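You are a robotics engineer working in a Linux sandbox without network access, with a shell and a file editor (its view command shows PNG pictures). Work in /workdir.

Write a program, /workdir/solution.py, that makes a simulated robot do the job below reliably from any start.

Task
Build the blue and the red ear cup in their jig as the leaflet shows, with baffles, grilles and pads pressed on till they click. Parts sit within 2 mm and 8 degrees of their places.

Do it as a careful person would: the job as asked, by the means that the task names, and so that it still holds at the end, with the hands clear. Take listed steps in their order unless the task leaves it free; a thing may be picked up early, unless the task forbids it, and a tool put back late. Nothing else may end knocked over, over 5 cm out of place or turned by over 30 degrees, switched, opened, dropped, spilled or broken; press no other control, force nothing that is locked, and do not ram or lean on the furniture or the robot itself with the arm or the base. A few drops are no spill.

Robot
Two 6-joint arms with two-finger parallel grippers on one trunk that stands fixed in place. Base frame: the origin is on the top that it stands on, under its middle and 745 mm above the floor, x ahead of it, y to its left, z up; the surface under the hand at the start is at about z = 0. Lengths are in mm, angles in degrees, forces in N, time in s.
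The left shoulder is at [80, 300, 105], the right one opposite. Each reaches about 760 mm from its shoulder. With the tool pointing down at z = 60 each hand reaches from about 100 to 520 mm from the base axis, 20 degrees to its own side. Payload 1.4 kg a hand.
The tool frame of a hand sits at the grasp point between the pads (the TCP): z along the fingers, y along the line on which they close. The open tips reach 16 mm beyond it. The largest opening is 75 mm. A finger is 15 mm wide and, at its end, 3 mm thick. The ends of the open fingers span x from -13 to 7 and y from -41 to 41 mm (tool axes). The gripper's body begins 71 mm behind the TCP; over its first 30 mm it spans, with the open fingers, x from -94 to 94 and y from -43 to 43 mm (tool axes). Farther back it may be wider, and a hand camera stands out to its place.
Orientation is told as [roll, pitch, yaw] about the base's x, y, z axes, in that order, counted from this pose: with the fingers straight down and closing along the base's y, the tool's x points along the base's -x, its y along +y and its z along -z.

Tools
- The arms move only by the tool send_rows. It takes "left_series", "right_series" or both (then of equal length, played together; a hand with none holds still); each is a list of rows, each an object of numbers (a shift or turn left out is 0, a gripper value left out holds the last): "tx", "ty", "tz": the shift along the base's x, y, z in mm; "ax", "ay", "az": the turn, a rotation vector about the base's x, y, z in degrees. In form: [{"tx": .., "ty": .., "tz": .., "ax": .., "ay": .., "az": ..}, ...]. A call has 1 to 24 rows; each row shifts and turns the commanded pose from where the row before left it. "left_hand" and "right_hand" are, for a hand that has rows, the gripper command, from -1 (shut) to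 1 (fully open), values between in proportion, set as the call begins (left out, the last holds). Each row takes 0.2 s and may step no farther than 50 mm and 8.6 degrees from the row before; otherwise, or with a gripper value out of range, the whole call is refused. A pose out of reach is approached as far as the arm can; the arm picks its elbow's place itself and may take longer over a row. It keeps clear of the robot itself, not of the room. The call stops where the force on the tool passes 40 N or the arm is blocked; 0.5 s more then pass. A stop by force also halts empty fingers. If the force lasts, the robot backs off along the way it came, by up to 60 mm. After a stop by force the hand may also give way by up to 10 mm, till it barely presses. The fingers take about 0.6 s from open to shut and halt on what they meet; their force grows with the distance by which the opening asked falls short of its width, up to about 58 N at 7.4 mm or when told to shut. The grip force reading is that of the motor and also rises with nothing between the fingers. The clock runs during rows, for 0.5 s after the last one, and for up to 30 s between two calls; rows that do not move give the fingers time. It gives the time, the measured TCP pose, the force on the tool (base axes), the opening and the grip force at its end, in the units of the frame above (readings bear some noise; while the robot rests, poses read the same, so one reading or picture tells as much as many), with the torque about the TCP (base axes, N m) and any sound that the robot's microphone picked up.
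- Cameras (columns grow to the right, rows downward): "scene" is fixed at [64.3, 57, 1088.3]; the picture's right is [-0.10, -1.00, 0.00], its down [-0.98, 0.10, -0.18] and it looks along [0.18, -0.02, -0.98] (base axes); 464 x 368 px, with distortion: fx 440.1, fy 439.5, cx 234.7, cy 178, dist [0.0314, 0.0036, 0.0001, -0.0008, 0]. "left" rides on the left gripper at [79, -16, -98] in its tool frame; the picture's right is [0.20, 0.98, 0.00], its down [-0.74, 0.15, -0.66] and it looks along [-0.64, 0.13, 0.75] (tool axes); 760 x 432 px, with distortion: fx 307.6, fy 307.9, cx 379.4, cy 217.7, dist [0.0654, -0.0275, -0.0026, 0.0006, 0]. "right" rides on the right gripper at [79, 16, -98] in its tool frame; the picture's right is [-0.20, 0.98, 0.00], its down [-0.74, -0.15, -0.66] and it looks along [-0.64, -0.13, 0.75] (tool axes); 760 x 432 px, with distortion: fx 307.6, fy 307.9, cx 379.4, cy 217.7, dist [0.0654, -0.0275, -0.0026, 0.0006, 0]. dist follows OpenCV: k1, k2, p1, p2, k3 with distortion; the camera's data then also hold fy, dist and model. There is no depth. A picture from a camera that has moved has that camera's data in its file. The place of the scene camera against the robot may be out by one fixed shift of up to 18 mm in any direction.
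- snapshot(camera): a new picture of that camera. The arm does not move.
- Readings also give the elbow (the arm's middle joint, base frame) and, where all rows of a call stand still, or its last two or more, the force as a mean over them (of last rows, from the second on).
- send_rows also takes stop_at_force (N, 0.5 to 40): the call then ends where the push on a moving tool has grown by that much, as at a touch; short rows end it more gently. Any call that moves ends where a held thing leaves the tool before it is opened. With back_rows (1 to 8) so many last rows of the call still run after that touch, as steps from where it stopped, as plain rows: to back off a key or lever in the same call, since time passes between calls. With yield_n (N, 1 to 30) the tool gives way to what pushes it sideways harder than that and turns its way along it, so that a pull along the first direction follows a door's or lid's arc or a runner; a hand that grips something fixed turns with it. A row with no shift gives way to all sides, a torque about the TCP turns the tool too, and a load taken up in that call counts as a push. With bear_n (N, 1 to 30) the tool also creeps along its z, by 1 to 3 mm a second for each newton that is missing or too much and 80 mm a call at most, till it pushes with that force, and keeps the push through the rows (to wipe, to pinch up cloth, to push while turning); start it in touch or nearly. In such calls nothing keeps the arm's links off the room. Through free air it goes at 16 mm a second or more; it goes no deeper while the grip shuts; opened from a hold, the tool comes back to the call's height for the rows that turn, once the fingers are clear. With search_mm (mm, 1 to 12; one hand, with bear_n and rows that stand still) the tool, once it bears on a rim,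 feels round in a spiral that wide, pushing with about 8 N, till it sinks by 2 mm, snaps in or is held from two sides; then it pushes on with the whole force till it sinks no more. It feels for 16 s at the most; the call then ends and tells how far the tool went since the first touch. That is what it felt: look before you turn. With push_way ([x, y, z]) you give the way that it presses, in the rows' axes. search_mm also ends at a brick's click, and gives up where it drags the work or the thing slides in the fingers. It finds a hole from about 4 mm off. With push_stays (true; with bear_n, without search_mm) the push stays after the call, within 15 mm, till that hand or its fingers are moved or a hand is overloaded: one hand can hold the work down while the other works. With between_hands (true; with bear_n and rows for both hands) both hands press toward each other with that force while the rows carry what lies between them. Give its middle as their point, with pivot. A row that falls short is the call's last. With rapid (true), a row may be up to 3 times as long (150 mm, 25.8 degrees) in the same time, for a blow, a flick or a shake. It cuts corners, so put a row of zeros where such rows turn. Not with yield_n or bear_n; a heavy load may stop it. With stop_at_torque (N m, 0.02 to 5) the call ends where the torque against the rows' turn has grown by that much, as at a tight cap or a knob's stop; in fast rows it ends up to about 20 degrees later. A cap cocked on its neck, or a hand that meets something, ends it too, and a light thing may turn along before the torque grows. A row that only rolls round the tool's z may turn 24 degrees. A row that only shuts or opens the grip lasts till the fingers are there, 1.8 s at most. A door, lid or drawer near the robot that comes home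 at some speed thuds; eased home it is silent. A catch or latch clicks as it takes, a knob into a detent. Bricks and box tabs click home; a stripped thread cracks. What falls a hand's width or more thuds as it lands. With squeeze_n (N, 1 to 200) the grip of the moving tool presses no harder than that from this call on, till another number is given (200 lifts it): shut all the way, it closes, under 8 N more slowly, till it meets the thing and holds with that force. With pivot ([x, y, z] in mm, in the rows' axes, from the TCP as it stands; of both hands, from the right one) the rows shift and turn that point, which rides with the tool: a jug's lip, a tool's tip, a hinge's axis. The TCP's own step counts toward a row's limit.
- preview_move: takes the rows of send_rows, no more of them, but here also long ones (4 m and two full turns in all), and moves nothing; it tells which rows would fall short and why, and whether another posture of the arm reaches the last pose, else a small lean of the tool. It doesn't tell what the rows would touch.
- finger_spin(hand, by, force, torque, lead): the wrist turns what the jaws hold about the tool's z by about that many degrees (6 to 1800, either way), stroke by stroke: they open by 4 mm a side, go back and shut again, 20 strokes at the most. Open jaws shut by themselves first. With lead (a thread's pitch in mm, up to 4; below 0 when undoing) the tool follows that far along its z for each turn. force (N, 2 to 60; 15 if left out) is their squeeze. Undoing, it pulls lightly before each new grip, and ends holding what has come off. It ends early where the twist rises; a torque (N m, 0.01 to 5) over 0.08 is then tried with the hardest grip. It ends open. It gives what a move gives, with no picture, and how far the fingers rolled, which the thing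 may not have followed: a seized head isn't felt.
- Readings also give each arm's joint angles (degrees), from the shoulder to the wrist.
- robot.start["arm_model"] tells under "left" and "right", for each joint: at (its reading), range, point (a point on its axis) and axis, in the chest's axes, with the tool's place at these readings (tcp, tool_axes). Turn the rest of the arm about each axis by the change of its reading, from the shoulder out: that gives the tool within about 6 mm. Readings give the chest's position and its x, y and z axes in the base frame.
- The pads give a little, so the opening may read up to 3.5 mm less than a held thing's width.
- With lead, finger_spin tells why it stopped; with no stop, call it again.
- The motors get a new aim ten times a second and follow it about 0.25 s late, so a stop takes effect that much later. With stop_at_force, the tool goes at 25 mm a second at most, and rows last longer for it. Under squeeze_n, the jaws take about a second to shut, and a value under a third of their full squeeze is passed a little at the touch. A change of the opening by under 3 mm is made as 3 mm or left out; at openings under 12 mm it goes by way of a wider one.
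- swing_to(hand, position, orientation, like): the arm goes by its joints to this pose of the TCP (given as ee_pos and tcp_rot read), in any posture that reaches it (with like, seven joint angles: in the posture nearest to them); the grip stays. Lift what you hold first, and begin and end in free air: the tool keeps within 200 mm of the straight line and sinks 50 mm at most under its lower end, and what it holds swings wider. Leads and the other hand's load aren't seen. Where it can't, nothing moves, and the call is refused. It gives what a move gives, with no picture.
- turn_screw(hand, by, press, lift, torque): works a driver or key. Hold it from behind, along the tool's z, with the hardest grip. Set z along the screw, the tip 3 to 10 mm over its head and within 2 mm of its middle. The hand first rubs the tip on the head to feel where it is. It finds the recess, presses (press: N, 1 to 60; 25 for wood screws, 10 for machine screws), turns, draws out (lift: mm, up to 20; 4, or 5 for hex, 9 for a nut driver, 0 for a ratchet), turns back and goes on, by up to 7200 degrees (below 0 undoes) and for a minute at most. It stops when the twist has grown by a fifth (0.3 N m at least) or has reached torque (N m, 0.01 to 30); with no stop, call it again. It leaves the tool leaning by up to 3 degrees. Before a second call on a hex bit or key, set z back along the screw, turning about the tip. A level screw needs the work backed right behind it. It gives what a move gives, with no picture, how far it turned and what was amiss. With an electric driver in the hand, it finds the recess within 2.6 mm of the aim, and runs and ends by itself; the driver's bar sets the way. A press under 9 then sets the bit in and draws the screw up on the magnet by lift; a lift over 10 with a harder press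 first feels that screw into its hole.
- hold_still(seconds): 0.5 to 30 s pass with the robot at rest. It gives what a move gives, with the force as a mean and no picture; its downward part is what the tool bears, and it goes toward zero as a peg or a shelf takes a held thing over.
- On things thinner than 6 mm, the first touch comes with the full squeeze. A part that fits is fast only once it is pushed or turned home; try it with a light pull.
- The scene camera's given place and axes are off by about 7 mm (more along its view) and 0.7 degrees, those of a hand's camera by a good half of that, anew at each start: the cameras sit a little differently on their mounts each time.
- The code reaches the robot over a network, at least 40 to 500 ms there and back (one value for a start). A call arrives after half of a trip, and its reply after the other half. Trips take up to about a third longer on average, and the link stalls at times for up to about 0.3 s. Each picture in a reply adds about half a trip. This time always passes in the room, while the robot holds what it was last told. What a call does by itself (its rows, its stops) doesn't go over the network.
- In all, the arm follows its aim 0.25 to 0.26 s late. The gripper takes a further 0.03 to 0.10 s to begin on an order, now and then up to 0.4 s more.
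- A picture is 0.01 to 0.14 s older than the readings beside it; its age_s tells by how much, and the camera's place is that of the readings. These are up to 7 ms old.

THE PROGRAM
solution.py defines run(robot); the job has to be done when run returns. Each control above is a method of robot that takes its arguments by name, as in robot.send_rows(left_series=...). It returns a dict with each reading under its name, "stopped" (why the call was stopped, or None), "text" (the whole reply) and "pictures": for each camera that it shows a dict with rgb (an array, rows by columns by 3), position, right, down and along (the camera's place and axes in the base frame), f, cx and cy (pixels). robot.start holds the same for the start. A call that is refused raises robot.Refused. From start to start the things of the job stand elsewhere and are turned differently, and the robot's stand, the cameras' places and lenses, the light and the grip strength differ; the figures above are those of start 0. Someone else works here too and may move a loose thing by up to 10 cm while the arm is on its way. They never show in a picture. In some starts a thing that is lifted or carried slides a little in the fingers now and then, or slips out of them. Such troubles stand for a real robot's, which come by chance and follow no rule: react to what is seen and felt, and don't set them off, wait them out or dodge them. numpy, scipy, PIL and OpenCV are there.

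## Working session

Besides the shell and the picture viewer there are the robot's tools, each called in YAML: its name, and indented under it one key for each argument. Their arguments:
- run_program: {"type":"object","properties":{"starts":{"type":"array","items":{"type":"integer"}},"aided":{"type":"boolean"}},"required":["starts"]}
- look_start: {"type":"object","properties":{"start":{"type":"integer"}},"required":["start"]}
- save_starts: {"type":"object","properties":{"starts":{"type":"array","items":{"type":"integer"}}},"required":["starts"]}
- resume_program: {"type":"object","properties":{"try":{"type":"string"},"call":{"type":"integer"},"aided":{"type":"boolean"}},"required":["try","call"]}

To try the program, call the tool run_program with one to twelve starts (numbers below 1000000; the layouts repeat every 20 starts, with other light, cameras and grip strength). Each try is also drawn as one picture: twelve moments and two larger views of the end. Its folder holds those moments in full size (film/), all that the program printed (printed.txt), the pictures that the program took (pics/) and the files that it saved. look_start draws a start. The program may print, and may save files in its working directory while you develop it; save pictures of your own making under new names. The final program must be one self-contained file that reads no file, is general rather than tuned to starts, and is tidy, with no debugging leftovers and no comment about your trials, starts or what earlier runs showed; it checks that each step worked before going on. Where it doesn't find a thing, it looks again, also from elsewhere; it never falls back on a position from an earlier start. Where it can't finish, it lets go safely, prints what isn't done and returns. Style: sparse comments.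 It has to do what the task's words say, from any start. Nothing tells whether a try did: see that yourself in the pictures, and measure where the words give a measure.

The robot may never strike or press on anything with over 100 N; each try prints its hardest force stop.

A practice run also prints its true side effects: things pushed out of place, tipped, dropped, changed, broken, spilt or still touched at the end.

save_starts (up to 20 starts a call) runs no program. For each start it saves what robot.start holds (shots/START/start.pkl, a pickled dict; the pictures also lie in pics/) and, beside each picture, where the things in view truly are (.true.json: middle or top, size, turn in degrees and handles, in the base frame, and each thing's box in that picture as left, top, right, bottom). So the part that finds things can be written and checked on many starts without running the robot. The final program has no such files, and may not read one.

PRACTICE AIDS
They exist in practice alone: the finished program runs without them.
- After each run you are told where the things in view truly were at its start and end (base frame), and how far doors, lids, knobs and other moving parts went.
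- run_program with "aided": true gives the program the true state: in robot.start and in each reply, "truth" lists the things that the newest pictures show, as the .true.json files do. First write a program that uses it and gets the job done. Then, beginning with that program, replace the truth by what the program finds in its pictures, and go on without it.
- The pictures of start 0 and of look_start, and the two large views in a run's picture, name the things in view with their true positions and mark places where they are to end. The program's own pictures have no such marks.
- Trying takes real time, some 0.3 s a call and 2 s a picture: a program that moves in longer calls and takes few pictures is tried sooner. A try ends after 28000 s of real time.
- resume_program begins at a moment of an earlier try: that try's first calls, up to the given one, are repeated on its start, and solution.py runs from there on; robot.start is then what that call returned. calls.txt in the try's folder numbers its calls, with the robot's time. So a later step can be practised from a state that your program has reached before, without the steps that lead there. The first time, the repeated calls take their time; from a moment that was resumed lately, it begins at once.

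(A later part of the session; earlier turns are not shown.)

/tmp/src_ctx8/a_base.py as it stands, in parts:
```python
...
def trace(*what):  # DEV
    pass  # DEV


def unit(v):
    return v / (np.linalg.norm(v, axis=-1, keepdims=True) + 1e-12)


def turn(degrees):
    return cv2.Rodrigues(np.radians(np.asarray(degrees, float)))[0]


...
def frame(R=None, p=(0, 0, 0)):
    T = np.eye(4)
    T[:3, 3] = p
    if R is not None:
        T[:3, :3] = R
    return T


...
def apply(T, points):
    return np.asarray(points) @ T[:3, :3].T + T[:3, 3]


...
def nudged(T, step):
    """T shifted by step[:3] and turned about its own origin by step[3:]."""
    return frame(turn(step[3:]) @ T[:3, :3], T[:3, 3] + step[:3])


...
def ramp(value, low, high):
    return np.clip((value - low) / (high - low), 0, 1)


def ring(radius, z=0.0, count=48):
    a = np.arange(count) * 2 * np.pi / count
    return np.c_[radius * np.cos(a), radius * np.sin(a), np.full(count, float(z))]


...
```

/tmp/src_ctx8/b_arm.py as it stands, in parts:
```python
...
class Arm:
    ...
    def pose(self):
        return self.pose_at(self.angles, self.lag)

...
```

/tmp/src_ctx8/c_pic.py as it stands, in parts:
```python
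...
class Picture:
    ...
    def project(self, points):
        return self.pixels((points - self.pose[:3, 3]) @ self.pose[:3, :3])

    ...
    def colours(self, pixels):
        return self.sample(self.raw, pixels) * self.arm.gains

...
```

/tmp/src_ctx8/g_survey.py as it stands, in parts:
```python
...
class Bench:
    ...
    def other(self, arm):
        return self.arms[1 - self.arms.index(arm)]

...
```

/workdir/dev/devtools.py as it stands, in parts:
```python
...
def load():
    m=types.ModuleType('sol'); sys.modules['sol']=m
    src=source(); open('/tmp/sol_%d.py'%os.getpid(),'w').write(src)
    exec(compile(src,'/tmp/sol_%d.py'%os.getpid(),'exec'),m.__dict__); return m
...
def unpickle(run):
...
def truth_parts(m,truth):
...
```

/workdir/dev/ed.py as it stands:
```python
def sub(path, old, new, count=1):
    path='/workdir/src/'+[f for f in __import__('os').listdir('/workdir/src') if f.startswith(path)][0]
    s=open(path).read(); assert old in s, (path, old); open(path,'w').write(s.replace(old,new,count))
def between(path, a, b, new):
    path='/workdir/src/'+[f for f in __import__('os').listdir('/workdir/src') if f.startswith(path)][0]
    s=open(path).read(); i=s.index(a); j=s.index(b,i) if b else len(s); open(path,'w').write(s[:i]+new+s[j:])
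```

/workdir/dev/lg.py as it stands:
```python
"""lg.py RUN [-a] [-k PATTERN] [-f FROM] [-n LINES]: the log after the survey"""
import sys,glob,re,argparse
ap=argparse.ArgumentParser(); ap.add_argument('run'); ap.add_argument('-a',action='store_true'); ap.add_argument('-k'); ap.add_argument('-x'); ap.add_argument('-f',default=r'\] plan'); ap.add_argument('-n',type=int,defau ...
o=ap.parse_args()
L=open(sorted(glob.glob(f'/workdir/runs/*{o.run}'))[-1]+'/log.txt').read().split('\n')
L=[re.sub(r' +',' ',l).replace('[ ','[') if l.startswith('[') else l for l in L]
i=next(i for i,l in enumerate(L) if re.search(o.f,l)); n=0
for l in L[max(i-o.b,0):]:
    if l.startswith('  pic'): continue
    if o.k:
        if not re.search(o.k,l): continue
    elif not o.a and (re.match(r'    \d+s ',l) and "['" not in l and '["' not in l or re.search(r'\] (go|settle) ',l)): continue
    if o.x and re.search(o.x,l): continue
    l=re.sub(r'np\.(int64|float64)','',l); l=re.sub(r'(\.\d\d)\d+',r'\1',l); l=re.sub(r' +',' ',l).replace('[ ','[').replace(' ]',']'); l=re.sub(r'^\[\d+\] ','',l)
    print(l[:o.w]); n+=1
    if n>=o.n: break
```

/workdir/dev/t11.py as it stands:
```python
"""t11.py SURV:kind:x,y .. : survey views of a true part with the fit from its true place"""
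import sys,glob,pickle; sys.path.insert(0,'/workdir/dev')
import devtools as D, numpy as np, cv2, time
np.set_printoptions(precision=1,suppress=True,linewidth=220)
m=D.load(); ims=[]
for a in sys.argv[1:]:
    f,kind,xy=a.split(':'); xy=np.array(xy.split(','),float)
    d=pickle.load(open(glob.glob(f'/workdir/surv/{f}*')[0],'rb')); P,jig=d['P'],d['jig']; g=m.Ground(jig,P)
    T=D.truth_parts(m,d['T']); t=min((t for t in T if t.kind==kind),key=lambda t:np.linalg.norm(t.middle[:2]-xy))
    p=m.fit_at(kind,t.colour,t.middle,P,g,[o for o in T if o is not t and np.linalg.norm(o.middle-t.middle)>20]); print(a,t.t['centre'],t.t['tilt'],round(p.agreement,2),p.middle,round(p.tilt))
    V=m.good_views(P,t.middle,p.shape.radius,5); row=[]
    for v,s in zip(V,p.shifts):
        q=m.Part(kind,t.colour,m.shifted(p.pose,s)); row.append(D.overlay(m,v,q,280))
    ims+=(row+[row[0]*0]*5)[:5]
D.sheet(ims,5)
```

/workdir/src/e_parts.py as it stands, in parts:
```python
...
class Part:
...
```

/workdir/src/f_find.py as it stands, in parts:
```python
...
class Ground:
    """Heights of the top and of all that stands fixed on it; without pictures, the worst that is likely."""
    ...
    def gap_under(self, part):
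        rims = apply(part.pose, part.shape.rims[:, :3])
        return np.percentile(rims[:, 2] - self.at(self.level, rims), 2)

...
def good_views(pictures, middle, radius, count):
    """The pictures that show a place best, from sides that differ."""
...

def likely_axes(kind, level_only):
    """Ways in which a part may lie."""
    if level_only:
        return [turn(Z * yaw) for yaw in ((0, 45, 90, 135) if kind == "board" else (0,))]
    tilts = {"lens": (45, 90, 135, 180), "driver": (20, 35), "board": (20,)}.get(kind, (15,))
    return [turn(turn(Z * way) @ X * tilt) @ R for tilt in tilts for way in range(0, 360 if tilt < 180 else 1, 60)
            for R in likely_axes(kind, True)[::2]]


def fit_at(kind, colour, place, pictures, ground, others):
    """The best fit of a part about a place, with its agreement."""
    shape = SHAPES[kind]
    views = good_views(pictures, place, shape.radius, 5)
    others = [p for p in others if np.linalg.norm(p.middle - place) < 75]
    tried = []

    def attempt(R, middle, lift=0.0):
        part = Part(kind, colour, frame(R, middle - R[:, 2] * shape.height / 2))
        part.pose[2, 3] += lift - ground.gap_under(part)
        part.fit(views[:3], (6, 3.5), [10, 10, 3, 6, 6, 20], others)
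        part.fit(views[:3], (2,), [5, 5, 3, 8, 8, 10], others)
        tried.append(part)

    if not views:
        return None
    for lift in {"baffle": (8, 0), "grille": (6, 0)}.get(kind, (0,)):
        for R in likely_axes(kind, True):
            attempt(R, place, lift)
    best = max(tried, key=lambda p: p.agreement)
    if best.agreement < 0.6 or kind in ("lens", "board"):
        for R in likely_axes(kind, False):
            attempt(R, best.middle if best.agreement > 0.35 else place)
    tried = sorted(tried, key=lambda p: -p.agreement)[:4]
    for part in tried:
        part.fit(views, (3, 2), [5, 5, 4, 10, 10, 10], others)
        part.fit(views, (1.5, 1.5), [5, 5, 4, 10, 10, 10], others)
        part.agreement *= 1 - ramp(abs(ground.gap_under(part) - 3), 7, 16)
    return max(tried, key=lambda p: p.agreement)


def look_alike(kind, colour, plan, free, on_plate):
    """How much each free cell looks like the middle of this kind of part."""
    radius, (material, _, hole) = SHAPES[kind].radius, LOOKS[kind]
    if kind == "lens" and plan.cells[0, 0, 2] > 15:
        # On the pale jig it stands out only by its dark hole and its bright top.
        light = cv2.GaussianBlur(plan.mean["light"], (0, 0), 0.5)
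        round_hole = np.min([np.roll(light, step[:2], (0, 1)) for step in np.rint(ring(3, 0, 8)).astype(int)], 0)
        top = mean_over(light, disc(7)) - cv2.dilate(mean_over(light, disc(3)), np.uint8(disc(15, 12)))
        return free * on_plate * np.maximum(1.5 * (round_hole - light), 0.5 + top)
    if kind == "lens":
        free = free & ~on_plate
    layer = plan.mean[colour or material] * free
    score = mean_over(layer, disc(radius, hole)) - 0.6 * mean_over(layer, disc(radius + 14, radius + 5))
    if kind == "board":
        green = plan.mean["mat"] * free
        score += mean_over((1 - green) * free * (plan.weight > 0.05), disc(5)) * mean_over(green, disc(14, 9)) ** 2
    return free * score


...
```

```bash
cd /workdir; python dev/lg.py 029_start59 -a -f "plan driver blue" -n 26 -w 230; echo ......; python dev/lg.py 029_start59 -a -f "plan driver red .151" -n 50 -w 230; grep -n "" runs/029_start59/calls.txt | tail -30 | cut -c1-200
```

```text
plan driver blue [145. 218. 6.] 4.2 ('left', (30), 4)
 749s r n11 tip [254.4 -333.8 125.] F [4.2 -0.3 3.2] gap 37.7 
go right [257. -335. 140.] 8.31 9
 752s l n9 tip [144. 217.5 44.5] F [0.8 1.7 2.9] gap 54.0 {'left_hand': 0.43} 
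go left [144. 217. 62.] 18.41 7
 sight driver pic 154 agr 0.81 at [146.6 218.3 5.6] tilt 0.2 moved [2. -0.3 -0.3] TRUE [144.0, 217.0, 6.0] t0 y0.0
 753s l n5 tip [143.9 217.8 41.8] F [1.7 -2.9 2.6] gap 54.0 ["left hand out of reach, approached as far as the arm can: row 1 (row 1: the arm would meet the robot's body; short by 4.0 mm and 1.0 degrees)"]
regained left [0. 0. 0.] [-0.1 -0.01 0. 0.01 0. -0.]
TROUBLE the left arm was stopped (out of reach)
 755s l n5 tip [145.8 216.6 60.1] F [-0.4 -0.7 -3.4] gap 54.0 
plan driver blue [147. 218. 6.] 7.7 ('left', (15), 0)
 780s l n6 tip [145.1 218.4 44.2] F [0.2 -1.5 2.6] gap 54.0 {'left_hand': 0.43} 
go left [147. 218. 62.] 20.27 4
 sight driver pic 155 agr 0.81 at [146.9 218.5 5.2] tilt 0.7 moved [0.4 0.3 -0.4] TRUE [144.0, 217.0, 6.0] t0 y0.0
 781s l n5 tip [145.7 217.2 17.4] F [0.5 1.4 3.6] gap 54.0 
 sight driver pic 156 agr 0.77 at [147. 218. 5.1] tilt 0.8 moved [0.2 -0.6 -0.1] TRUE [144.0, 217.0, 6.0] t0 y0.0
 783s l n3 tip [148.1 216. 9.9] F [2.3 -1. 1.7] gap 54.0 
 784s l n2 tip [149.1 217.3 7.] F [3.2 -0.9 -1.3] gap 54.0 
 785s l n2 tip [148.5 217.9 6.3] F [1.8 -2.3 -0.6] gap 54.0 
 786s l n2 tip [147.9 217.7 6.2] F [1.2 -2.7 -0.2] gap 54.0 
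 787s l n2 tip [147.2 218.5 5.2] F [0.4 -1.9 -0.8] gap 54.0 
settle left 4 [-0.14 -0.56 0.08 -0.85 -1.07 0.22]
miss [0.1 0.6 -0.1 0.9 1.1 -0.2]
 789s l n7 tip [147.6 218.9 5.] F [0.2 -1.8 0.3] gap 38.4 {'squeeze_n': 30, 'left_hand': -1.0} 
gripped driver 40 38.4
 790s l n5 tip [149.2 220. 25.7] F [-1.1 -1.9 -3.4] gap 38.4 
......
plan driver red [151. -326. 4.] 13.1 ('right', (270), -22)
plan aside driver [151. -326. 4.] ('right', (270), -22, array([198., -53., 1.]))
 871s r n14 tip [154.2 -339. 65.4] F [2.5 -2.7 2.2] gap 54.0 {'right_hand': 0.43} 
 872s r n8 tip [149.1 -328.2 59.1] F [2.4 -2. 2.6] gap 54.0 {'right_hand': 0.43} ["right hand out of reach, approached as far as the arm can: row 4 (row 4: the arm would meet the robot's body; short by 3.0 mm and 7.0 degrees)"]
regained right [0. 0. 0.] [-0.1 -0.05 0.03 -0.01 -0.02 -0.19]
TROUBLE the right arm was stopped (out of reach)
plan driver red [151. -326. 4.] 18.8 ('right', (330), -30)
plan aside driver [151. -326. 4.] ('right', (330), -30, array([198., -53., 1.]))
 892s r n10 tip [146.6 -324.3 47.8] F [0.2 -1.5 2.2] gap 54.0 {'right_hand': 0.43} 
go right [155. -328. 61.] 9.56 8
 sight driver pic 168 agr 0.00 at [150.6 -326. 4.1] tilt 0.2 moved [0. 0. 0.] TRUE [129.0, -390.0, 6.0] t0 y130.0
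TROUBLE a driver is not where it was
EXC Traceback (most recent call last):
 File "/tmp/sol_7848.py", line 2151, in persist
 step()
 ~~~~^^
 File "/tmp/sol_7848.py", line 2170, in <lambda>
 while steps and persist(bench, 14, lambda: advance(bench, *steps[0]),
 ~~~~~~~^^^^^^^^^^^^^^^^^^
 File "/tmp/sol_7848.py", line 2093, in advance
 return move_aside(bench, part, aside)
 File "/tmp/sol_7848.py", line 2051, in move_aside
 take(bench, part, move)
 ~~~~^^^^^^^^^^^^^^^^^^^
 File "/tmp/sol_7848.py", line 1724, in take
 raise lose(bench, part)
sol.Trouble: a driver is not where it was

During handling of the above exception, another exception occurred:

Traceback (most recent call last):
 File "solution.py", line 5, in run
 try: m.run(robot)
 ~~~~~^^^^^^^
 File "/tmp/sol_7848.py", line 2170, in run
 while steps and persist(bench, 14, lambda: advance(bench, *steps[0]),
 ~~~~~~~^^^^^^^^^^^^^^^^^^^^^^^^^^^^^^^^^^^^^^^^^^^^^^
 File "/tmp/sol_7848.py", line 2154, in persist
 trace("TROUBLE", trouble) # DEV
 ~~~~~^^^^^^^^^^^^^^^^^^^^
 File "/workdir/dev/devtools.py", line 37, in __call__
 if s.troubles>=s.most or time.time()-s.t0>s.cap: s.most=s.cap=1e9; raise SystemError('dev guard')
 ^^^^^^^^^^^^^^^^^^^^^^^^^^^^^^
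SystemError: dev guard


813:813 843.5 s snapshot
814:814 843.7 s preview_move
815:815 846.6 s send_rows
816:816 846.6 s snapshot
817:817 846.8 s preview_move
818:818 850.4 s send_rows
819:819 852.0 s send_rows
820:820 852.1 s snapshot
821:821 859.8 s preview_move
822:822 867.2 s preview_move
823:823 867.3 s preview_move
824:824 870.9 s send_rows
825:825 872.3 s send_rows
826:826 873.1 s swing_to
827:827 880.4 s preview_move
828:828 880.5 s preview_move
829:829 880.6 s preview_move
830:830 880.7 s preview_move
831:831 880.8 s preview_move
832:832 880.8 s preview_move
833:833 880.9 s preview_move
834:834 881.0 s preview_move
835:835 881.1 s preview_move
836:836 888.4 s preview_move
837:837 888.6 s preview_move
838:838 888.7 s preview_move
839:839 888.8 s preview_move
840:840 888.9 s preview_move
841:841 891.5 s send_rows
842:842 891.5 s snapshot
```

```bash
cd /workdir; python dev/lg.py 029_start58 -k "TROUBLE|plan|found lens|gripped|regained|miss|sight lens|held|slid|fit lens" -w 200 | head -70; cat /tmp/a.txt /tmp/b.txt
```

```text
plan shell blue [381. 180. 12.] 0.3 ('left', (345), 4)
miss [-1.3 -0.1 0.5 -0.2 -0. 0.1]
gripped shell 56 55.0
held [-0.2 -0.2 -0. -0.1 0.1 0.] [1.01 0.88]
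held [-0.1 -0. -0. 0. -0.1 -0.] [0.82 0.7]
held [0.3 -0. -0.2 -0. 0.3 0.] [0.87 0.74]
held [0.1 -0.1 -0.1 0.1 0. -0.] [0.88 0.75]
held [0.2 0.1 -0.2 -0.3 -0.9 0.1] [0.76 0.64]
plan aside pad [311. -21. 14.] ('right', (373.47), 9, array([358., -385., 1.]))
miss [0.1 0.5 0.8 0.6 -0.4 -0.4]
gripped pad 58 57.3
held [0.5 -0.3 0.2 0.1 0.2 -0.1] [0.73 0.73]
held [1.3 -0. -1.6 0. 1.9 -0.] [0.7 0.74]
plan aside driver [202. 22. 13.] ('left', (315), 9, array([258., 539., 1.]))
miss [-0. -0.1 0.5 -0.3 0. 0.5]
gripped driver 40 39.0
held [-0.6 0.1 -0. 0.1 0. -0.] [1.06 0.93]
held [-0.1 -0.1 -0.1 0. 0. -0.] [0.89 0.76]
plan shell red [405. -94. 17.] 1.3 ('right', (0.35), 13)
miss [-1.2 -0.5 0.7 -0.2 0.3 -0.]
gripped shell 56 55.0
held [-0.4 0.1 -0.1 -0.2 0.2 0.2] [1.11 0.98]
held [-0.1 0.1 0.1 -0.1 -0.1 0.] [0.93 0.75]
held [0. 0. -0.1 -0. 0. 0.] [0.95 0.83]
held [0.1 -0. -0.1 0.1 0. -0.] [0.95 0.84]
held [0.1 -0. -0.1 0.1 0. -0.] [0.94 0.82]
held [0. -0.1 -0. 0.1 0. -0.] [0.94 0.83]
held [0. -0. -0. 0.1 0. -0.] [0.95 0.82]
held [-0.1 -0. 0. 0.1 -0.2 -0.] [0.85 0.81]
plan lens blue [176. 190. 6.] 5.1 ('left', (30), 13)
 sight lens pic 73 agr 0.88 at [176.8 189.5 6.7] tilt 1.2 moved [1. -0.1 0.5] TRUE [176.0, 190.0, 5.0] t0 y-57.0
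 sight lens pic 73 agr 0.63 at [172.3 109.5 6.] tilt 178.9 moved [1.8 0.2 0.3] TRUE [171.0, 109.0, 5.0] t180 y-4.0
 sight lens pic 74 agr 0.88 at [176.4 189. 7.] tilt 1.0 moved [-0.4 -0.5 0.3] TRUE [176.0, 190.0, 5.0] t0 y-57.0
miss [-0.2 0.5 -0. 0.8 0.8 -0.3]
gripped lens 18 17.0
 sight lens pic 75 agr 0.66 at [177.1 188.5 29.5] tilt 1.5 moved [0.5 -0.3 0.1] TRUE [177.0, 189.0, 28.0] t0 y-57.0
 sight lens pic 75 agr 0.68 at [177. 188.2 29.5] tilt 2.0 moved [0.1 -0.8 0.2] TRUE [177.0, 189.0, 28.0] t0 y-57.0
held [-0.3 -0.5 -0.1 0. 0.1 -0.] [0.79 0.68]
 sight lens pic 76 agr 0.55 at [248.1 116.3 60.8] tilt 0.5 moved [0. 0.2 -0.2] TRUE [249.0, 117.0, 59.0] t2 y-132.0
 sight lens pic 76 agr 0.71 at [247.8 116.4 60.9] tilt 3.3 moved [-0.6 0.3 -0.1] TRUE [249.0, 117.0, 59.0] t2 y-132.0
slid [0.6 -0.2 -0.1 2.3 3. -0.5] [0.68 0.71]
 sight lens pic 77 agr 0.65 at [246. 116.9 43.1] tilt 0.3 moved [-0.1 -0. 0.] TRUE [247.0, 117.0, 41.0] t3 y-132.0
 sight lens pic 77 agr 0.65 at [245.8 117. 43.3] tilt 0.2 moved [-0.3 0. 0.3] TRUE [247.0, 117.0, 41.0] t3 y-132.0
held [0. -0.1 -0. -0. -0. -0.] [0.78 0.65]
 sight lens pic 78 agr 0.62 at [248.8 121.3 18.1] tilt 0.9 moved [-0. -0. 0.] TRUE [250.0, 122.0, 16.0] t2 y-132.0
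 sight lens pic 78 agr 0.68 at [249. 121.2 18.2] tilt 1.3 moved [0.3 -0.2 0.1] TRUE [250.0, 122.0, 16.0] t2 y-132.0
held [0. -0. -0. -0. -0.1 -0.] [0.75 0.68]
 sight lens pic 79 agr 0.47 at [248.1 117.2 18.5] tilt 0.2 moved [0.1 0. 0.] TRUE [248.0, 119.0, 18.0] t3 y-131.0
 sight lens pic 79 agr 0.56 at [248.3 117. 18.7] tilt 2.8 moved [0.4 -0.4 0.2] TRUE [248.0, 119.0, 18.0] t3 y-131.0
 sight lens pic 79 agr 0.49 at [250.1 115.9 16.8] tilt 2.0 moved [1.3 -0.8 2.2] TRUE [248.0, 119.0, 18.0] t3 y-131.0
 sight lens pic 79 agr 0.62 at [248.9 116.6 18.3] tilt 4.6 moved [0.4 -0. -0.3] TRUE [248.0, 119.0, 18.0] t3 y-131.0
 sight lens pic 79 agr 0.39 at [247.7 118.5 17.7] tilt 12.1 moved [-0.4 1.1 -0.9] TRUE [248.0, 119.0, 18.0] t3 y-131.0
 sight lens pic 79 agr 0.25 at [247.5 117.4 18.6] tilt 27.4 moved [-0.5 0.2 0.3] TRUE [248.0, 119.0, 18.0] t3 y-131.0
 sight lens pic 79 agr 0.27 at [246.9 118.4 16.7] tilt 25.1 moved [-1.1 1.1 -2.] TRUE [248.0, 119.0, 18.0] t3 y-131.0
 sight lens pic 79 agr 0.28 at [250.1 115.9 10.9] tilt 2.1 moved [0.2 0.2 0.2] TRUE [248.0, 119.0, 18.0] t3 y-131.0
held [-0. 0.1 -0. 0. -0.1 -0.] [0.6 0.56 0.44 0.59 0.36 0.19 0.21 0.18]
 sight lens pic 80 agr 0.49 at [247.4 116.4 19.2] tilt 0.4 moved [0. 0.1 0.] TRUE [248.0, 118.0, 19.0] t3 y-130.0
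 sight lens pic 80 agr 0.61 at [247.5 116.5 19.6] tilt 3.2 moved [0.4 0. 0.4] TRUE [248.0, 118.0, 19.0] t3 y-130.0
 sight lens pic 80 agr 0.24 at [249.5 115.2 16.7] tilt 0.7 moved [1.2 -0.4 1.4] TRUE [248.0, 118.0, 19.0] t3 y-130.0
 sight lens pic 80 agr 0.62 at [248.2 115.9 19.] tilt 5.0 moved [0.3 0.1 -0.2] TRUE [248.0, 118.0, 19.0] t3 y-130.0
 sight lens pic 80 agr 0.28 at [247.1 117.8 18.3] tilt 11.7 moved [-0.2 1.3 -0.9] TRUE [248.0, 118.0, 19.0] t3 y-130.0
 sight lens pic 80 agr 0.28 at [247.9 116.6 19.4] tilt 24.5 moved [0.4 0.4 0.3] TRUE [248.0, 118.0, 19.0] t3 y-130.0
 sight lens pic 80 agr 0.22 at [246.5 116.7 18.4] tilt 24.3 moved [-0.8 0.2 -1.] TRUE [248.0, 118.0, 19.0] t3 y-130.0
 sight lens pic 80 agr 0.27 at [249.5 115.2 11.7] tilt 1.0 moved [0.2 0.2 0.2] TRUE [248.0, 118.0, 19.0] t3 y-130.0
held [0. 0.1 -0. 0. -0.1 -0.] [0.62 0.61 0.19 0.59 0.25 0.21 0.16 0.17]
 sight lens pic 81 agr 0.57 at [246.6 117.1 13.8] tilt 1.6 moved [0.1 -0.1 0.1] TRUE [247.0, 118.0, 14.0] t1 y-130.0
 sight lens pic 81 agr 0.70 at [246.8 117.1 14.] tilt 1.2 moved [0.5 -0.3 0.3] TRUE [247.0, 118.0, 14.0] t1 y-130.0
held [-0.2 0.1 -0.1 -0. -0. 0.] [0.7 0.7]
 sight lens pic 82 agr 0.65 at [246.6 116.4 14.1] tilt 0.1 moved [-0. -0.2 0.4] TRUE [246.0, 117.0, 14.0] t0 y-129.0
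 sight lens pic 82 agr 0.71 at [245.8 117.1 15.8] tilt 2.0 moved [-0.6 0.5 0.1] TRUE [246.0, 117.0, 14.0] t0 y-129.0
00_011_start0 16s 14 weakest 0.54 driver false 0.34 grille
10_027_start50 12s 14 weakest 0.60 grille false 0.29 grille
```

```bash
cd /workdir; python dev/lg.py 029_start58 -f "plan lens red" -k "TROUBLE|plan|found lens|gripped|regained|miss|sight lens|held|slid|fit lens" -w 200 | head -50; cat /tmp/a.txt /tmp/b.txt
```

```text
plan lens red [172. 109. 6.] inf None
plan aside lens [172. 109. 6.] ('left', (272.21), 162, array([153., 593., 15.]))
 sight lens pic 83 agr 0.73 at [171.3 109.9 6.6] tilt 178.5 moved [-1. 0.5 0.6] TRUE [171.0, 109.0, 5.0] t180 y-4.0
 sight lens pic 84 agr 0.75 at [170.9 109.4 7.] tilt 178.3 moved [-0.5 -0.5 0.4] TRUE [171.0, 109.0, 5.0] t180 y-4.0
miss [-0.8 0.3 -0.5 -0.2 0.1 -0.3]
gripped lens 18 17.0
 sight lens pic 85 agr 0.74 at [170.9 108.8 30.2] tilt 178.4 moved [-0.2 -0.2 0.1] TRUE [170.0, 109.0, 28.0] t180 y-4.0
 sight lens pic 85 agr 0.74 at [170.7 109.1 31.1] tilt 179.4 moved [-0.4 0.1 1.] TRUE [170.0, 109.0, 28.0] t180 y-4.0
held [-0.1 -0.2 -0.1 -0. 0. -0.] [0.87 0.74]
 sight lens pic 86 agr 0.55 at [149.5 595.7 36.] tilt 122.7 moved [0.2 0.3 0.1] TRUE [151.0, 596.0, 34.0] t125 y-148.0
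 sight lens pic 86 agr 0.58 at [149.3 596. 35.8] tilt 121.6 moved [0. 0.6 -0.1] TRUE [151.0, 596.0, 34.0] t125 y-148.0
held [-0.2 -0.3 0. -0.1 -0. -0.1] [0.68 0.58]
 sight lens pic 87 agr 0.36 at [151.3 597.2 13.] tilt 123.8 moved [0.5 0.6 0.7] TRUE [146.0, 607.0, 5.0] t180 y-154.0
 sight lens pic 87 agr 0.20 at [153.1 594.7 6.2] tilt 1.0 moved [-0.2 1.9 0.7] TRUE [146.0, 607.0, 5.0] t180 y-154.0
TROUBLE a lens is not where it was
fit lens None [147.31 602.76 10.] ((0.69), array([147.3, 602.1, 7.5]), 3)
found lens None [147.3 602.1 7.5] 3 0.69
plan lens red [147. 602. 7.] 6.3 ('left', (90), 28)
 sight lens pic 91 agr 0.67 at [145.2 602.5 6.7] tilt 1.2 moved [-2.1 0.2 -0.8] TRUE [146.0, 607.0, 5.0] t180 y-154.0
 sight lens pic 92 agr 0.71 at [145.3 602.7 6.4] tilt 1.1 moved [0.1 0.1 -0.3] TRUE [146.0, 607.0, 5.0] t180 y-154.0
miss [0.1 0.4 0.6 -0.8 -0.2 0.4]
gripped lens 18 0.6
TROUBLE the fingers caught on something by a lens
plan lens red [145. 603. 6.] 9.1 ('left', (90), 28)
 sight lens pic 93 agr 0.23 at [146.7 602.2 6.3] tilt 1.5 moved [1.3 -0.4 -0.1] TRUE [147.0, 616.0, 5.0] t180 y-155.0
TROUBLE a lens is not where it was
fit lens None [147.32 612.66 10.] ((0.7), array([147.9, 612.5, 7.4]), 3)
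found lens None [147.9 612.5 7.4] 3 0.7
plan lens red [148. 612. 7.] 9.2 ('left', (90), 34)
plan aside lens [148. 612. 7.] ('left', (90), 34, array([200., 577., 1.]))
 sight lens pic 97 agr 0.66 at [146.4 611.7 6.7] tilt 2.3 moved [-1.4 -0.8 -0.7] TRUE [147.0, 616.0, 5.0] t180 y-155.0
 sight lens pic 98 agr 0.52 at [146.7 611.6 6.5] tilt 2.2 moved [0.3 -0. -0.2] TRUE [147.0, 616.0, 5.0] t180 y-155.0
miss [-0.2 -0.4 0.4 -0.4 -0.1 0.3]
gripped lens 18 0.0
TROUBLE the fingers caught on something by a lens
plan lens red [147. 612. 6.] 12.2 ('left', (90), 34)
plan aside lens [147. 612. 6.] ('left', (330), -30, array([338., 163., 1.]))
 sight lens pic 99 agr 0.00 at [146.7 611.6 6.5] tilt 2.2 moved [0. 0. 0.] TRUE [149.0, 635.0, 5.0] t180 y-166.0
TROUBLE a lens is not where it was
 trace("TROUBLE", trouble) # DEV
00_011_start0 16s 14 weakest 0.54 driver false 0.34 grille
00_029_start60 15s 14 weakest 0.61 grille false 0.31 grille
10_027_start50 12s 14 weakest 0.60 grille false 0.29 grille
11_027_start51 17s 14 weakest 0.60 grille false 0.49 baffle
```

```bash
cd /workdir; cat dev/z.py | head -30; S=300 C=4 python dev/z.py 029_start58 83:lens 84:lens 86:lens 87:lens 91:lens 92:lens 97:lens 98:lens
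```

```text
"""z.py RUN idx[:kind].. : zoomed views about the fingertips, with the fitted part of that picture"""
import sys; sys.path.insert(0,'/workdir/dev')
import devtools as D, numpy as np, cv2, glob, os
m=D.load(); run=os.path.basename(sorted(glob.glob(f'/workdir/runs/*{sys.argv[1]}'))[-1]); d=D.unpickle(run); P=d['pics']; ims=[]; S=int(os.environ.get('S',400)); H=float(os.environ.get('H',95))
for a in sys.argv[2:]:
    i,_,kind=a.partition(':'); p=P[int(i)]; s=[s for s in d['sights'] if s[0]==int(i) and s[1]==kind]
    if s:
        s=max(s,key=lambda s:s[4]); part=m.Part(s[1],s[2],p.pose@s[3]); im=D.overlay(m,p,part,S,H)
    else:
        c=p.pixels(m.apply(m.inverse(p.arm.mount),[0,0,22.])); k=S/2/H
        im=cv2.warpAffine(p.raw,np.array([[k,0,S/2-k*c[0]],[0,k,S/2-k*c[1]]]),(S,S),flags=cv2.INTER_CUBIC); im=((im/255.)**.7*255).astype(np.uint8)
    cv2.putText(im,a,(4,16),0,.55,(255,255,255),2); ims.append(im)
D.sheet(ims,min(len(ims),int(os.environ.get('C',4))))
```

View /tmp/v.png

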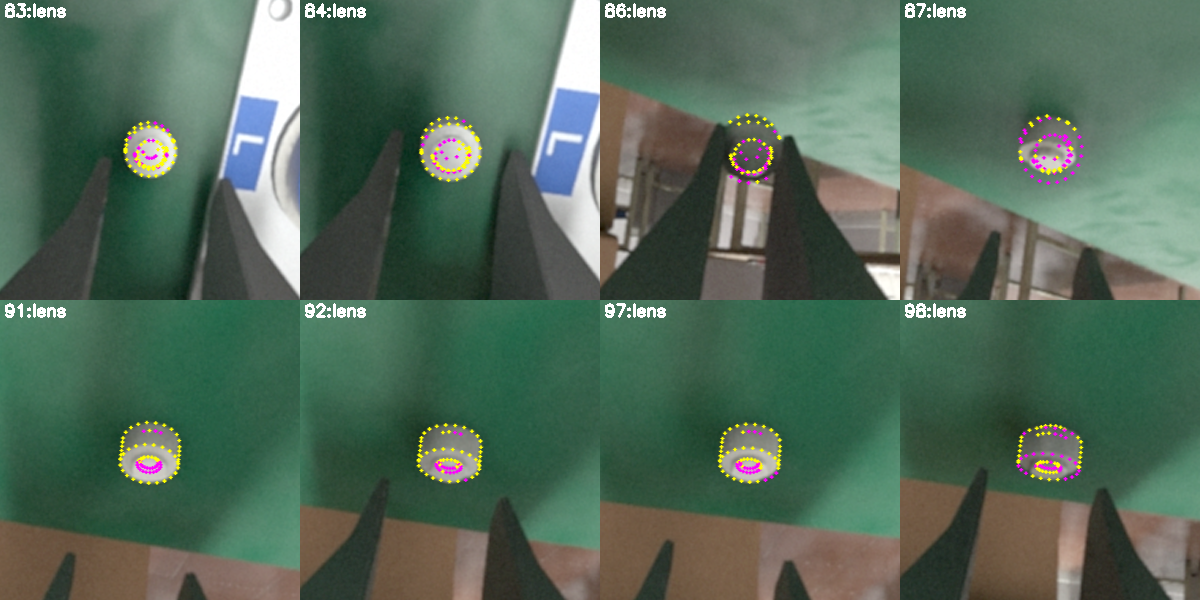

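```bash
cd /workdir; PYTHONPATH=dev python - <<'EOF'
from ed import *
sub('f','''def fit_at(''','''def hole_agrees(lens, views):
    """From 0 to 1: whether the views show a dark hole in the one end of a lens, and none in the other."""
    votes, weights = [0.5], [0.1]
    for picture, shift in zip(views, lens.shifts):
        facing = unit(picture.pose[:3, 3] - lens.middle) @ lens.pose[:3, 2]
        z, radius = (lens.shape.height, 6.4) if facing > 0 else (0, 3.8)
        hole, face = (picture.colours(picture.project(apply(lens.pose, ring(r, z, 8)) + shift)).sum(-1) + 20 for r in (1.3, radius))
        dark = ramp(np.median(face) / np.mean(hole), 1.1, 1.3)
        trace("hole", round(facing, 2), np.median(face) / np.mean(hole))  # DEV
        votes.append(dark if facing > 0 else 1 - dark)
        weights.append(ramp(abs(facing), 0.3, 0.6))
    return np.average(votes, weights=weights)


def fit_at(''')
sub('f','''            attempt(R, best.middle if best.agreement > 0.35 else place)
''','''            attempt(R, best.middle if best.agreement > 0.35 else place)
            if kind == "lens" and R[2, 2] < 0.1:
                attempt(R, place)
''')
sub('f','''        part.agreement *= 1 - ramp(abs(ground.gap_under(part) - 3), 7, 16)
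''','''        part.agreement *= 1 - ramp(abs(ground.gap_under(part) - 3), 7, 16)
        if kind == "lens":
            part.agreement *= 0.6 + 0.4 * ramp(hole_agrees(part, views), 0.1, 0.6)
        trace("tried", round(part.agreement, 2), part.middle, round(part.tilt))  # DEV
''')
EOF
cat > dev/t14.py <<'EOF'
import sys,glob,pickle; sys.path.insert(0,'/workdir/dev')
import devtools as D, numpy as np, cv2, time
np.set_printoptions(precision=1,suppress=True,linewidth=220)
m=D.load(); d=D.unpickle('029_start58'); P=d['pics']; b=d['bench']
def tr(k,*a):
    if k=='hole': print('(%.2f %.2f)'%a,end=' ')
    else: print(k,*a)
m.trace=tr
for idx,pl in (((88,89,90),(147.3,602.8,10)),((94,95,96),(147.3,612.7,10))):
    p=m.fit_at('lens',None,np.array(pl),[P[i] for i in idx],b.ground,[]); print('->',p.agreement,p.middle,p.tilt)
for f in ('18','15_028','19','17'):
    d=pickle.load(open(glob.glob(f'/workdir/surv/{f}*')[0],'rb')); g=m.Ground(d['jig'],d['P'])
    for t in D.truth_parts(m,d['T']):
        if t.kind=='lens':
            p=m.fit_at('lens',None,t.middle+[1.5,1,0],d['P'],g,[]); print('->',f,round(p.agreement,2),p.middle,round(p.tilt),t.t['centre'],t.t['tilt'])
EOF
python dev/t14.py;  cat /tmp/a.txt /tmp/b.txt
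```

```text
(0.80 0.94) tried 0.41 [147.3 602.1   7.5] 3
(0.01 1.05) tried 0.49 [145.2 599.3   9.8] 84
(-0.82 1.00) tried 0.59 [146.1 604.1   7.4] 175
(-0.82 1.00) tried 0.59 [146.1 604.1   7.5] 175
-> 0.594477504491806 [146.1 604.1   7.5] 174.61206430147456
(0.80 0.93) tried 0.42 [147.8 612.5   7.4] 3
(-0.82 0.99) tried 0.63 [146.7 614.4   7.3] 175
(-0.82 0.99) tried 0.63 [146.7 614.4   7.3] 175
(0.00 1.06) tried 0.51 [145.3 610.    9.5] 88
-> 0.6259477906916515 [146.7 614.4   7.3] 174.62562986675076
leaflet 0.8915615 [486.   24.6   6. ] [0. 0. 0.]
(0.90 2.10) (0.73 2.58) (0.70 2.43) (0.95 1.67) (0.56 1.72) tried 0.72 [175.9 189.6   6. ] 2
(-0.91 1.85) (-0.73 1.22) (-0.70 1.21) (-0.95 1.57) (-0.56 1.00) tried 0.41 [176.  189.6   8.9] 178
(0.97 1.84) (0.42 2.93) (0.94 2.09) (0.67 1.63) (0.19 2.34) tried 0.45 [173.8 188.4   5.6] 34
(-0.90 1.01) (-0.67 0.97) (-0.62 1.00) (-0.44 0.98) (-0.50 1.00) tried 0.43 [177.6 189.1   9.7] 133
-> 18 0.72 [175.9 189.6   6. ] 2 [176.0, 190.0, 5.0] 0
(-0.87 1.01) (-0.89 1.00) (-0.70 1.00) (-0.85 0.99) (-0.91 1.00) tried 0.63 [170.5 109.3   5.7] 179
(-0.87 1.01) (-0.89 1.00) (-0.70 1.00) (-0.85 0.99) (-0.91 1.00) tried 0.63 [170.5 109.4   5.6] 179
(0.90 0.92) (0.87 0.96) (0.74 1.00) (0.84 0.90) (0.90 0.92) tried 0.31 [170.5 109.7   2.4] 2
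(0.37 1.24) (-0.56 0.89) (0.62 0.46) (-0.44 1.01) (-0.43 0.96) tried 0.48 [170.6 109.9   6.2] 97
-> 18 0.63 [170.5 109.4   5.6] 179 [171.0, 109.0, 5.0] 180
leaflet 0.92253214 [518.   36.4   6. ] [ 0.   0.  -1.5]
(0.84 2.52) (0.84 2.58) (0.69 2.82) (0.67 2.19) (0.73 2.86) tried 0.82 [350.6 -58.1   5.9] 1
(-0.84 1.52) (-0.86 1.68) (-0.69 1.11) (-0.64 0.93) (-0.76 1.33) tried 0.46 [350.5 -58.2   9.2] 177
(-0.84 1.52) (-0.86 1.67) (-0.69 1.11) (-0.64 0.94) (-0.75 1.33) tried 0.46 [350.5 -58.3   9.2] 177
(-0.30 0.94) (-0.62 0.97) (-0.07 0.78) (-0.29 0.74) (-0.63 0.97) tried 0.49 [352.1 -59.2  10.3] 142
-> 15_028 0.82 [350.6 -58.1   5.9] 1 [350.0, -58.0, 5.0] 0
(0.32 0.92) (0.28 0.98) (0.48 0.99) (0.58 0.73) (0.38 0.91) tried 0.26 [359.2  37.9   7.6] 44
(-0.90 1.15) (-0.93 0.97) (-0.78 1.11) (-0.41 0.99) (-0.97 1.02) tried 0.42 [360.8  37.5   8.6] 141
(-0.90 1.15) (-0.93 0.97) (-0.78 1.11) (-0.41 0.99) (-0.97 1.02) tried 0.42 [360.8  37.5   8.6] 141
(-0.49 0.96) (-0.94 0.92) (-0.39 0.93) (0.00 0.81) (-0.83 0.93) tried 0.42 [360.8  38.9  11. ] 137
-> 15_028 0.42 [360.8  37.5   8.6] 141 [357.0, 38.0, 9.0] 90
leaflet 0.9578886 [502.  -14.5   6. ] [ 0.   0.  -1.5]
(0.95 1.65) (0.76 2.99) (0.80 3.26) (0.65 2.94) (0.86 2.75) tried 0.73 [289.9 -79.7  13.9] 0
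(-0.95 1.64) (-0.76 1.36) (-0.80 1.39) (-0.64 1.09) (-0.86 1.59) tried 0.3 [289.9 -79.7  17. ] 180
(-0.95 1.63) (-0.76 1.36) (-0.80 1.39) (-0.64 1.09) (-0.86 1.59) tried 0.3 [289.9 -79.7  17. ] 180
(-0.90 1.07) (-0.61 0.99) (-1.00 1.44) (-0.66 1.01) (-0.59 1.01) tried 0.36 [288.3 -80.1  18.1] 138
-> 19 0.73 [289.9 -79.7  13.9] 0 [290.0, -80.0, 13.0] 0
(0.77 2.75) (0.72 2.73) (0.63 2.38) (0.77 3.26) (0.52 1.89) tried 0.83 [ 447.8 -123.8    5.9] 1
(-0.78 1.36) (-0.73 1.24) (-0.62 0.99) (-0.79 1.45) (-0.53 0.86) tried 0.52 [ 447.6 -123.9    9.1] 177
(-0.78 1.36) (-0.73 1.24) (-0.62 1.00) (-0.79 1.46) (-0.53 0.86) tried 0.53 [ 447.6 -123.9    9.1] 177
(0.49 1.85) (0.94 1.02) (0.98 1.11) (0.47 2.07) (0.81 0.94) tried 0.38 [ 449.1 -124.7    5.9] 48
-> 19 0.83 [ 447.8 -123.8    5.9] 1 [447.0, -124.0, 5.0] 0
leaflet 0.9373423 [440.  130.4   6. ] [ 0.   0.  -7.5]
(0.91 1.95) (0.91 2.08) (0.85 2.30) (0.95 1.75) (0.51 2.02) tried 0.71 [248.2 300.8  12. ] 0
(0.84 1.63) (0.29 2.23) (0.18 2.16) (0.56 1.59) (-0.41 0.99) tried 0.46 [247.6 297.6  13.8] 55
(-0.38 1.00) (-0.94 1.08) (-0.61 0.98) (-0.83 1.01) (-0.77 0.92) tried 0.45 [246.6 299.5  16.5] 135
(-0.40 1.00) (-0.95 1.10) (-0.61 0.98) (-0.84 1.02) (-0.75 0.93) tried 0.46 [246.6 299.6  16.5] 136
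-> 17 0.71 [248.2 300.8  12. ] 0 [247.0, 301.0, 11.0] 0
(0.88 2.91) (0.80 2.80) (0.70 1.68) (0.70 2.27) (0.40 0.96) tried 0.66 [ 423.6 -323.3    6.9] 1
(-0.94 1.18) (-0.58 1.00) (-0.92 1.01) (-0.66 0.97) (-0.18 0.97) tried 0.43 [ 422.1 -323.9   11.6] 133
(-0.94 1.17) (-0.58 0.99) (-0.92 1.00) (-0.65 0.97) (-0.17 0.98) tried 0.43 [ 422.1 -323.9   11.5] 133
(0.52 1.11) (-0.02 0.94) (0.56 0.67) (0.16 0.94) (-0.26 1.02) tried 0.27 [ 426.5 -322.2    8.7] 87
-> 17 0.66 [ 423.6 -323.3    6.9] 1 [424.0, -324.0, 5.0] 0
00_011_start0 16s 14 weakest 0.54 driver false 0.34 grille
00_029_start60 15s 14 weakest 0.61 grille false 0.31 grille
01_025_start41 16s 14 weakest 0.59 driver false 0.19 driver
02_025_start42 15s 14 weakest 0.53 grille false 0.56 baffle
03_012_start23 26s 14 weakest 0.57 driver false 0.45 grille
10_027_start50 12s 14 weakest 0.60 grille false 0.29 grille
11_027_start51 17s 14 weakest 0.60 grille false 0.49 baffle
12_027_start52 16s 14 weakest 0.56 grille false 0.32 grille
13_028_start53 16s 14 weakest 0.54 grille false 0.48 baffle
14_028_start54 26s 14 weakest 0.55 grille false 0.46 baffle
```

```bash
cd /workdir; python dev/t11.py 15_028:lens:357,38 15_012:lens:357,38; sleep 150; cat /tmp/a.txt /tmp/b.txt
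```

```text
15_028:lens:357,38 [357.0, 38.0, 9.0] 90 0.9 [358.1  37.3   9.5] 90
15_012:lens:357,38 [357.0, 38.0, 9.0] 90 0.49 [356.4  37.2  10.1] 91
00_011_start0 16s 14 weakest 0.54 driver false 0.34 grille
00_029_start60 15s 14 weakest 0.61 grille false 0.31 grille
01_025_start41 16s 14 weakest 0.59 driver false 0.19 driver
02_025_start42 15s 14 weakest 0.53 grille false 0.56 baffle
03_012_start23 26s 14 weakest 0.57 driver false 0.45 grille
05_026_start45 21s 14 weakest 0.50 driver false 0.40 grille
06_012_start26 18s 14 weakest 0.61 grille false 0.84 pad BAD pad 0.84 [340.1 120.1  14.7] e[173.1 342.1   6.7] t1/0
06_026_start46 19s 14 weakest 0.59 grille false 0.39 baffle
07_026_start47 17s 14 weakest 0.65 driver false 0.42 baffle
08_026_start48 17s 14 weakest 0.50 grille false 0.45 baffle BAD grille 0.50 [ 316.3 -333.    14. ] e[-0.7  2.  -2. ] t11/0
09_027_start49 15s 14 weakest 0.61 grille false 0.23 driver
10_027_start50 12s 14 weakest 0.60 grille false 0.29 grille
11_027_start51 17s 14 weakest 0.60 grille false 0.49 baffle
12_027_start52 16s 14 weakest 0.56 grille false 0.32 grille
13_028_start53 16s 14 weakest 0.54 grille false 0.48 baffle
14_028_start54 26s 14 weakest 0.55 grille false 0.46 baffle
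15_012_start35 20s 14 weakest 0.54 driver false 0.75 grille BAD grille 0.75 [ 317.4 -286.2   15.5] e[   0.4 -701.2   -0.5] t1/0
15_028_start55 18s 14 weakest 0.52 driver false 0.42 baffle BAD driver 0.52 [289.2 -50.2  13.2] e[ 0.2 -3.2  3.2] t32/34
16_028_start56 13s 14 weakest 0.61 driver false 0.39 baffle
17_029_start57 18s 14 weakest 0.51 driver false 0.33 baffle
18_029_start58 22s 14 weakest 0.61 driver false 0.47 baffle
19_029_start59 18s 14 weakest 0.39 driver false 0.37 grille BAD driver 0.39 [ 153.3 -322.2   11.8] e[2.3 3.8 5.8] t14/0
```

View /tmp/v.png

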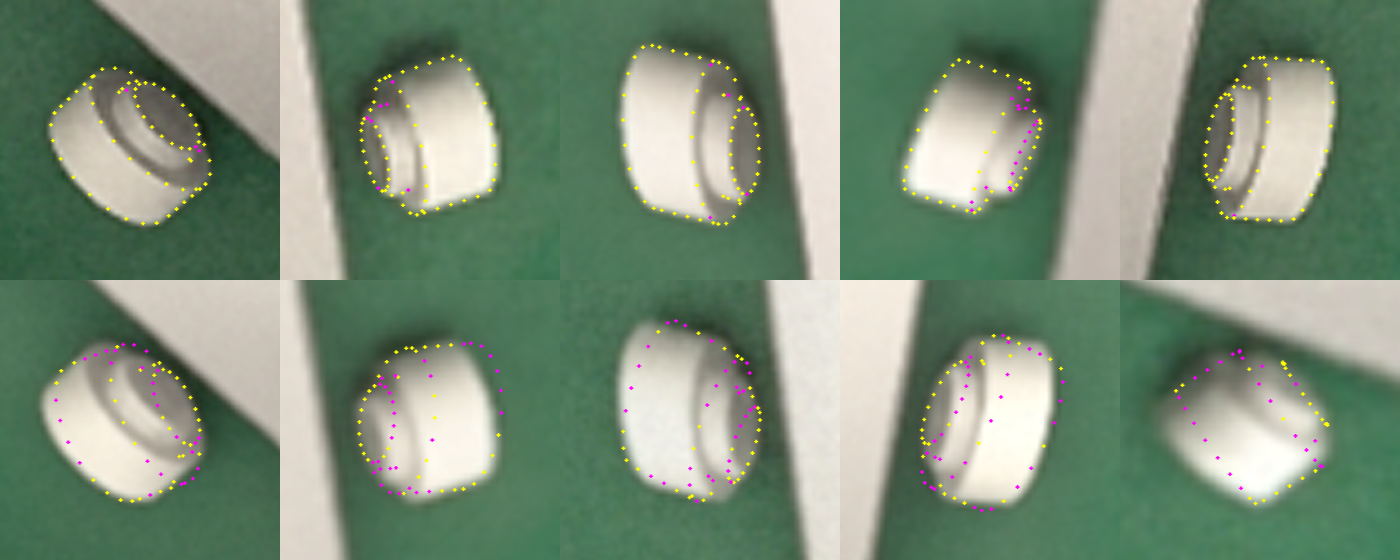

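```bash
cd /workdir; PYTHONPATH=dev python - <<'EOF'
from ed import *
between('f','def likely_axes','def hole_agrees','''def likely_axes(kind, level_only):
    """Ways in which a part may lie."""
    if level_only:
        return [turn(Z * yaw) for yaw in ((0, 45, 90, 135) if kind == "board" else (0,))]
    tilts = {"lens": (45, 90, 135, 180), "driver": (20, 35), "board": (20,)}.get(kind, (15,))
    return [turn(turn(Z * way) @ X * tilt) @ R for tilt in tilts for way in range(0, 360, {90: 24, 180: 360}.get(tilt, 60))
            for R in likely_axes(kind, True)[::2]]


''')
between('f','def fit_at','def look_alike','''def fit_at(kind, colour, place, pictures, ground, others):
    """The best fit of a part about a place, with its agreement."""
    shape = SHAPES[kind]
    views = good_views(pictures, place, shape.radius, 5)
    others = [p for p in others if np.linalg.norm(p.middle - place) < 75]

    def rough(R, middle, lift=0.0):
        part = Part(kind, colour, frame(R, middle - R[:, 2] * shape.height / 2))
        part.pose[2, 3] += lift - ground.gap_under(part)
        part.fit(views[:3], (6, 3.5), [10, 10, 3, 6, 6, 20], others)
        return part.fit(views[:3], (2,), [5, 5, 3, 8, 8, 10], others)

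    def fine(part):
        part.fit(views, (3, 2), [5, 5, 4, 10, 10, 10], others)
        part.fit(views, (1.5, 1.5), [5, 5, 4, 10, 10, 10], others)
        part.agreement *= 1 - ramp(abs(ground.gap_under(part) - 3), 7, 16)
        if kind == "lens":
            part.agreement *= 0.6 + 0.4 * ramp(hole_agrees(part, views), 0.1, 0.6)
        return part

    def ranked(parts):
        return sorted(parts, key=lambda p: -p.agreement)

    if not views:
        return None
    tried = [rough(R, place, lift) for lift in {"baffle": (8, 0), "grille": (6, 0)}.get(kind, (0,)) for R in likely_axes(kind, True)]
    best = ranked(tried)[0]
    if best.agreement < 0.6 or kind in ("lens", "board"):
        for middle in [place] * (kind == "lens" or best.agreement <= 0.35) + [best.middle] * (best.agreement > 0.35):
            tried += [rough(R, middle) for R in likely_axes(kind, False)]
    best = ranked(fine(part) for part in ranked(tried)[:5])[0]
    for _ in range(2):
        if 0.33 < best.agreement < 0.6:
            steps = np.vstack([np.eye(6), -np.eye(6)]) * [2.5, 2.5, 2.5, 14, 14, 20]
            best = ranked([best] + [fine(Part(kind, colour, nudged(best.pose, step))) for step in steps])[0]
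    return best


''')
sub('f','''        trace("hole", round(facing, 2), np.median(face) / np.mean(hole))  # DEV
''','')
EOF
python dev/t14.py | grep -e "->" & python dev/t7.py 08 15 19 02 14; wait
```

```text
Traceback (most recent call last):
  File "/workdir/dev/t14.py", line 10, in <module>
    p=m.fit_at('lens',None,np.array(pl),[P[i] for i in idx],b.ground,[]); print('->',p.agreement,p.middle,p.tilt)
  File "/tmp/sol_8662.py", line 1158, in fit_at
    for middle in [place] * (kind == "lens" or best.agreement <= 0.35) + [best.middle] * (best.agreement > 0.35):
                                                                         ~~~~~~~~~~~~~~^~~~~~~~~~~~~~~~~~~~~~~~~
TypeError: can't multiply sequence by non-int of type 'numpy.bool'
Traceback (most recent call last):
  File "/workdir/dev/t7.py", line 10, in <module>
    found=m.find_parts(wanted,P,g,[],(50,jig[1,3]-600),(720,jig[1,3]+600)); T=D.truth_parts(m,d['T']); out=[]
  File "/tmp/sol_8664.py", line 1211, in find_parts
    part = fit_at(kind, colour, place, pictures, ground, known + found)
  File "/tmp/sol_8664.py", line 1158, in fit_at
    for middle in [place] * (kind == "lens" or best.agreement <= 0.35) + [best.middle] * (best.agreement > 0.35):
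                  ~~~~~~~~^~~~~~~~~~~~~~~~~~~~~~~~~~~~~~~~~~~~~~~~~~~~
TypeError: can't multiply sequence by non-int of type 'numpy.bool'
```

```bash
cd /workdir; PYTHONPATH=dev python - <<'EOF'
from ed import *
sub('f','''        for middle in [place] * (kind == "lens" or best.agreement <= 0.35) + [best.middle] * (best.agreement > 0.35):
            tried += [rough(R, middle) for R in likely_axes(kind, False)]
''','''        middles = [place] if best.agreement < 0.35 else [place, best.middle] if kind == "lens" else [best.middle]
        tried += [rough(R, middle) for middle in middles for R in likely_axes(kind, False)]
''')
EOF
python dev/t14.py | grep -e "->" & python dev/t7.py 08 15 19 02 14; wait
```

```text
-> 0.6298518552478537 [146.5 603.5   8.3] 174.56134399019174
-> 0.6259477906916515 [146.7 614.4   7.3] 174.62562986675076
-> 18 0.72 [175.9 189.6   6. ] 2 [176.0, 190.0, 5.0] 0
-> 18 0.63 [170.5 109.4   5.6] 179 [171.0, 109.0, 5.0] 180
-> 15_028 0.82 [350.6 -58.1   5.9] 1 [350.0, -58.0, 5.0] 0
-> 15_028 0.89 [358.1  37.3   9.5] 90 [357.0, 38.0, 9.0] 90
-> 19 0.73 [289.9 -79.7  13.9] 0 [290.0, -80.0, 13.0] 0
-> 19 0.83 [ 447.8 -123.8    5.9] 1 [447.0, -124.0, 5.0] 0
-> 17 0.71 [248.2 300.8  12. ] 0 [247.0, 301.0, 11.0] 0
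-> 17 0.66 [ 423.6 -323.3    6.9] 1 [424.0, -324.0, 5.0] 0
02_025_start42 23s 14 weakest 0.54 grille false 0.56 baffle
08_026_start48 21s 14 weakest 0.51 grille false 0.46 baffle BAD grille 0.51 [ 316.5 -333.    13.9] e[-0.5  2.  -2.1] t11/0
14_028_start54 21s 14 weakest 0.55 grille false 0.46 baffle
15_012_start35 16s 14 weakest 0.54 driver false 0.80 grille BAD grille 0.80 [ 319.2 -300.3    8.7] e[   2.2 -715.3   -7.3] t3/0
15_028_start55 18s 14 weakest 0.61 grille false 0.42 baffle
19_029_start59 23s 14 weakest 0.49 driver false 0.39 baffle
```

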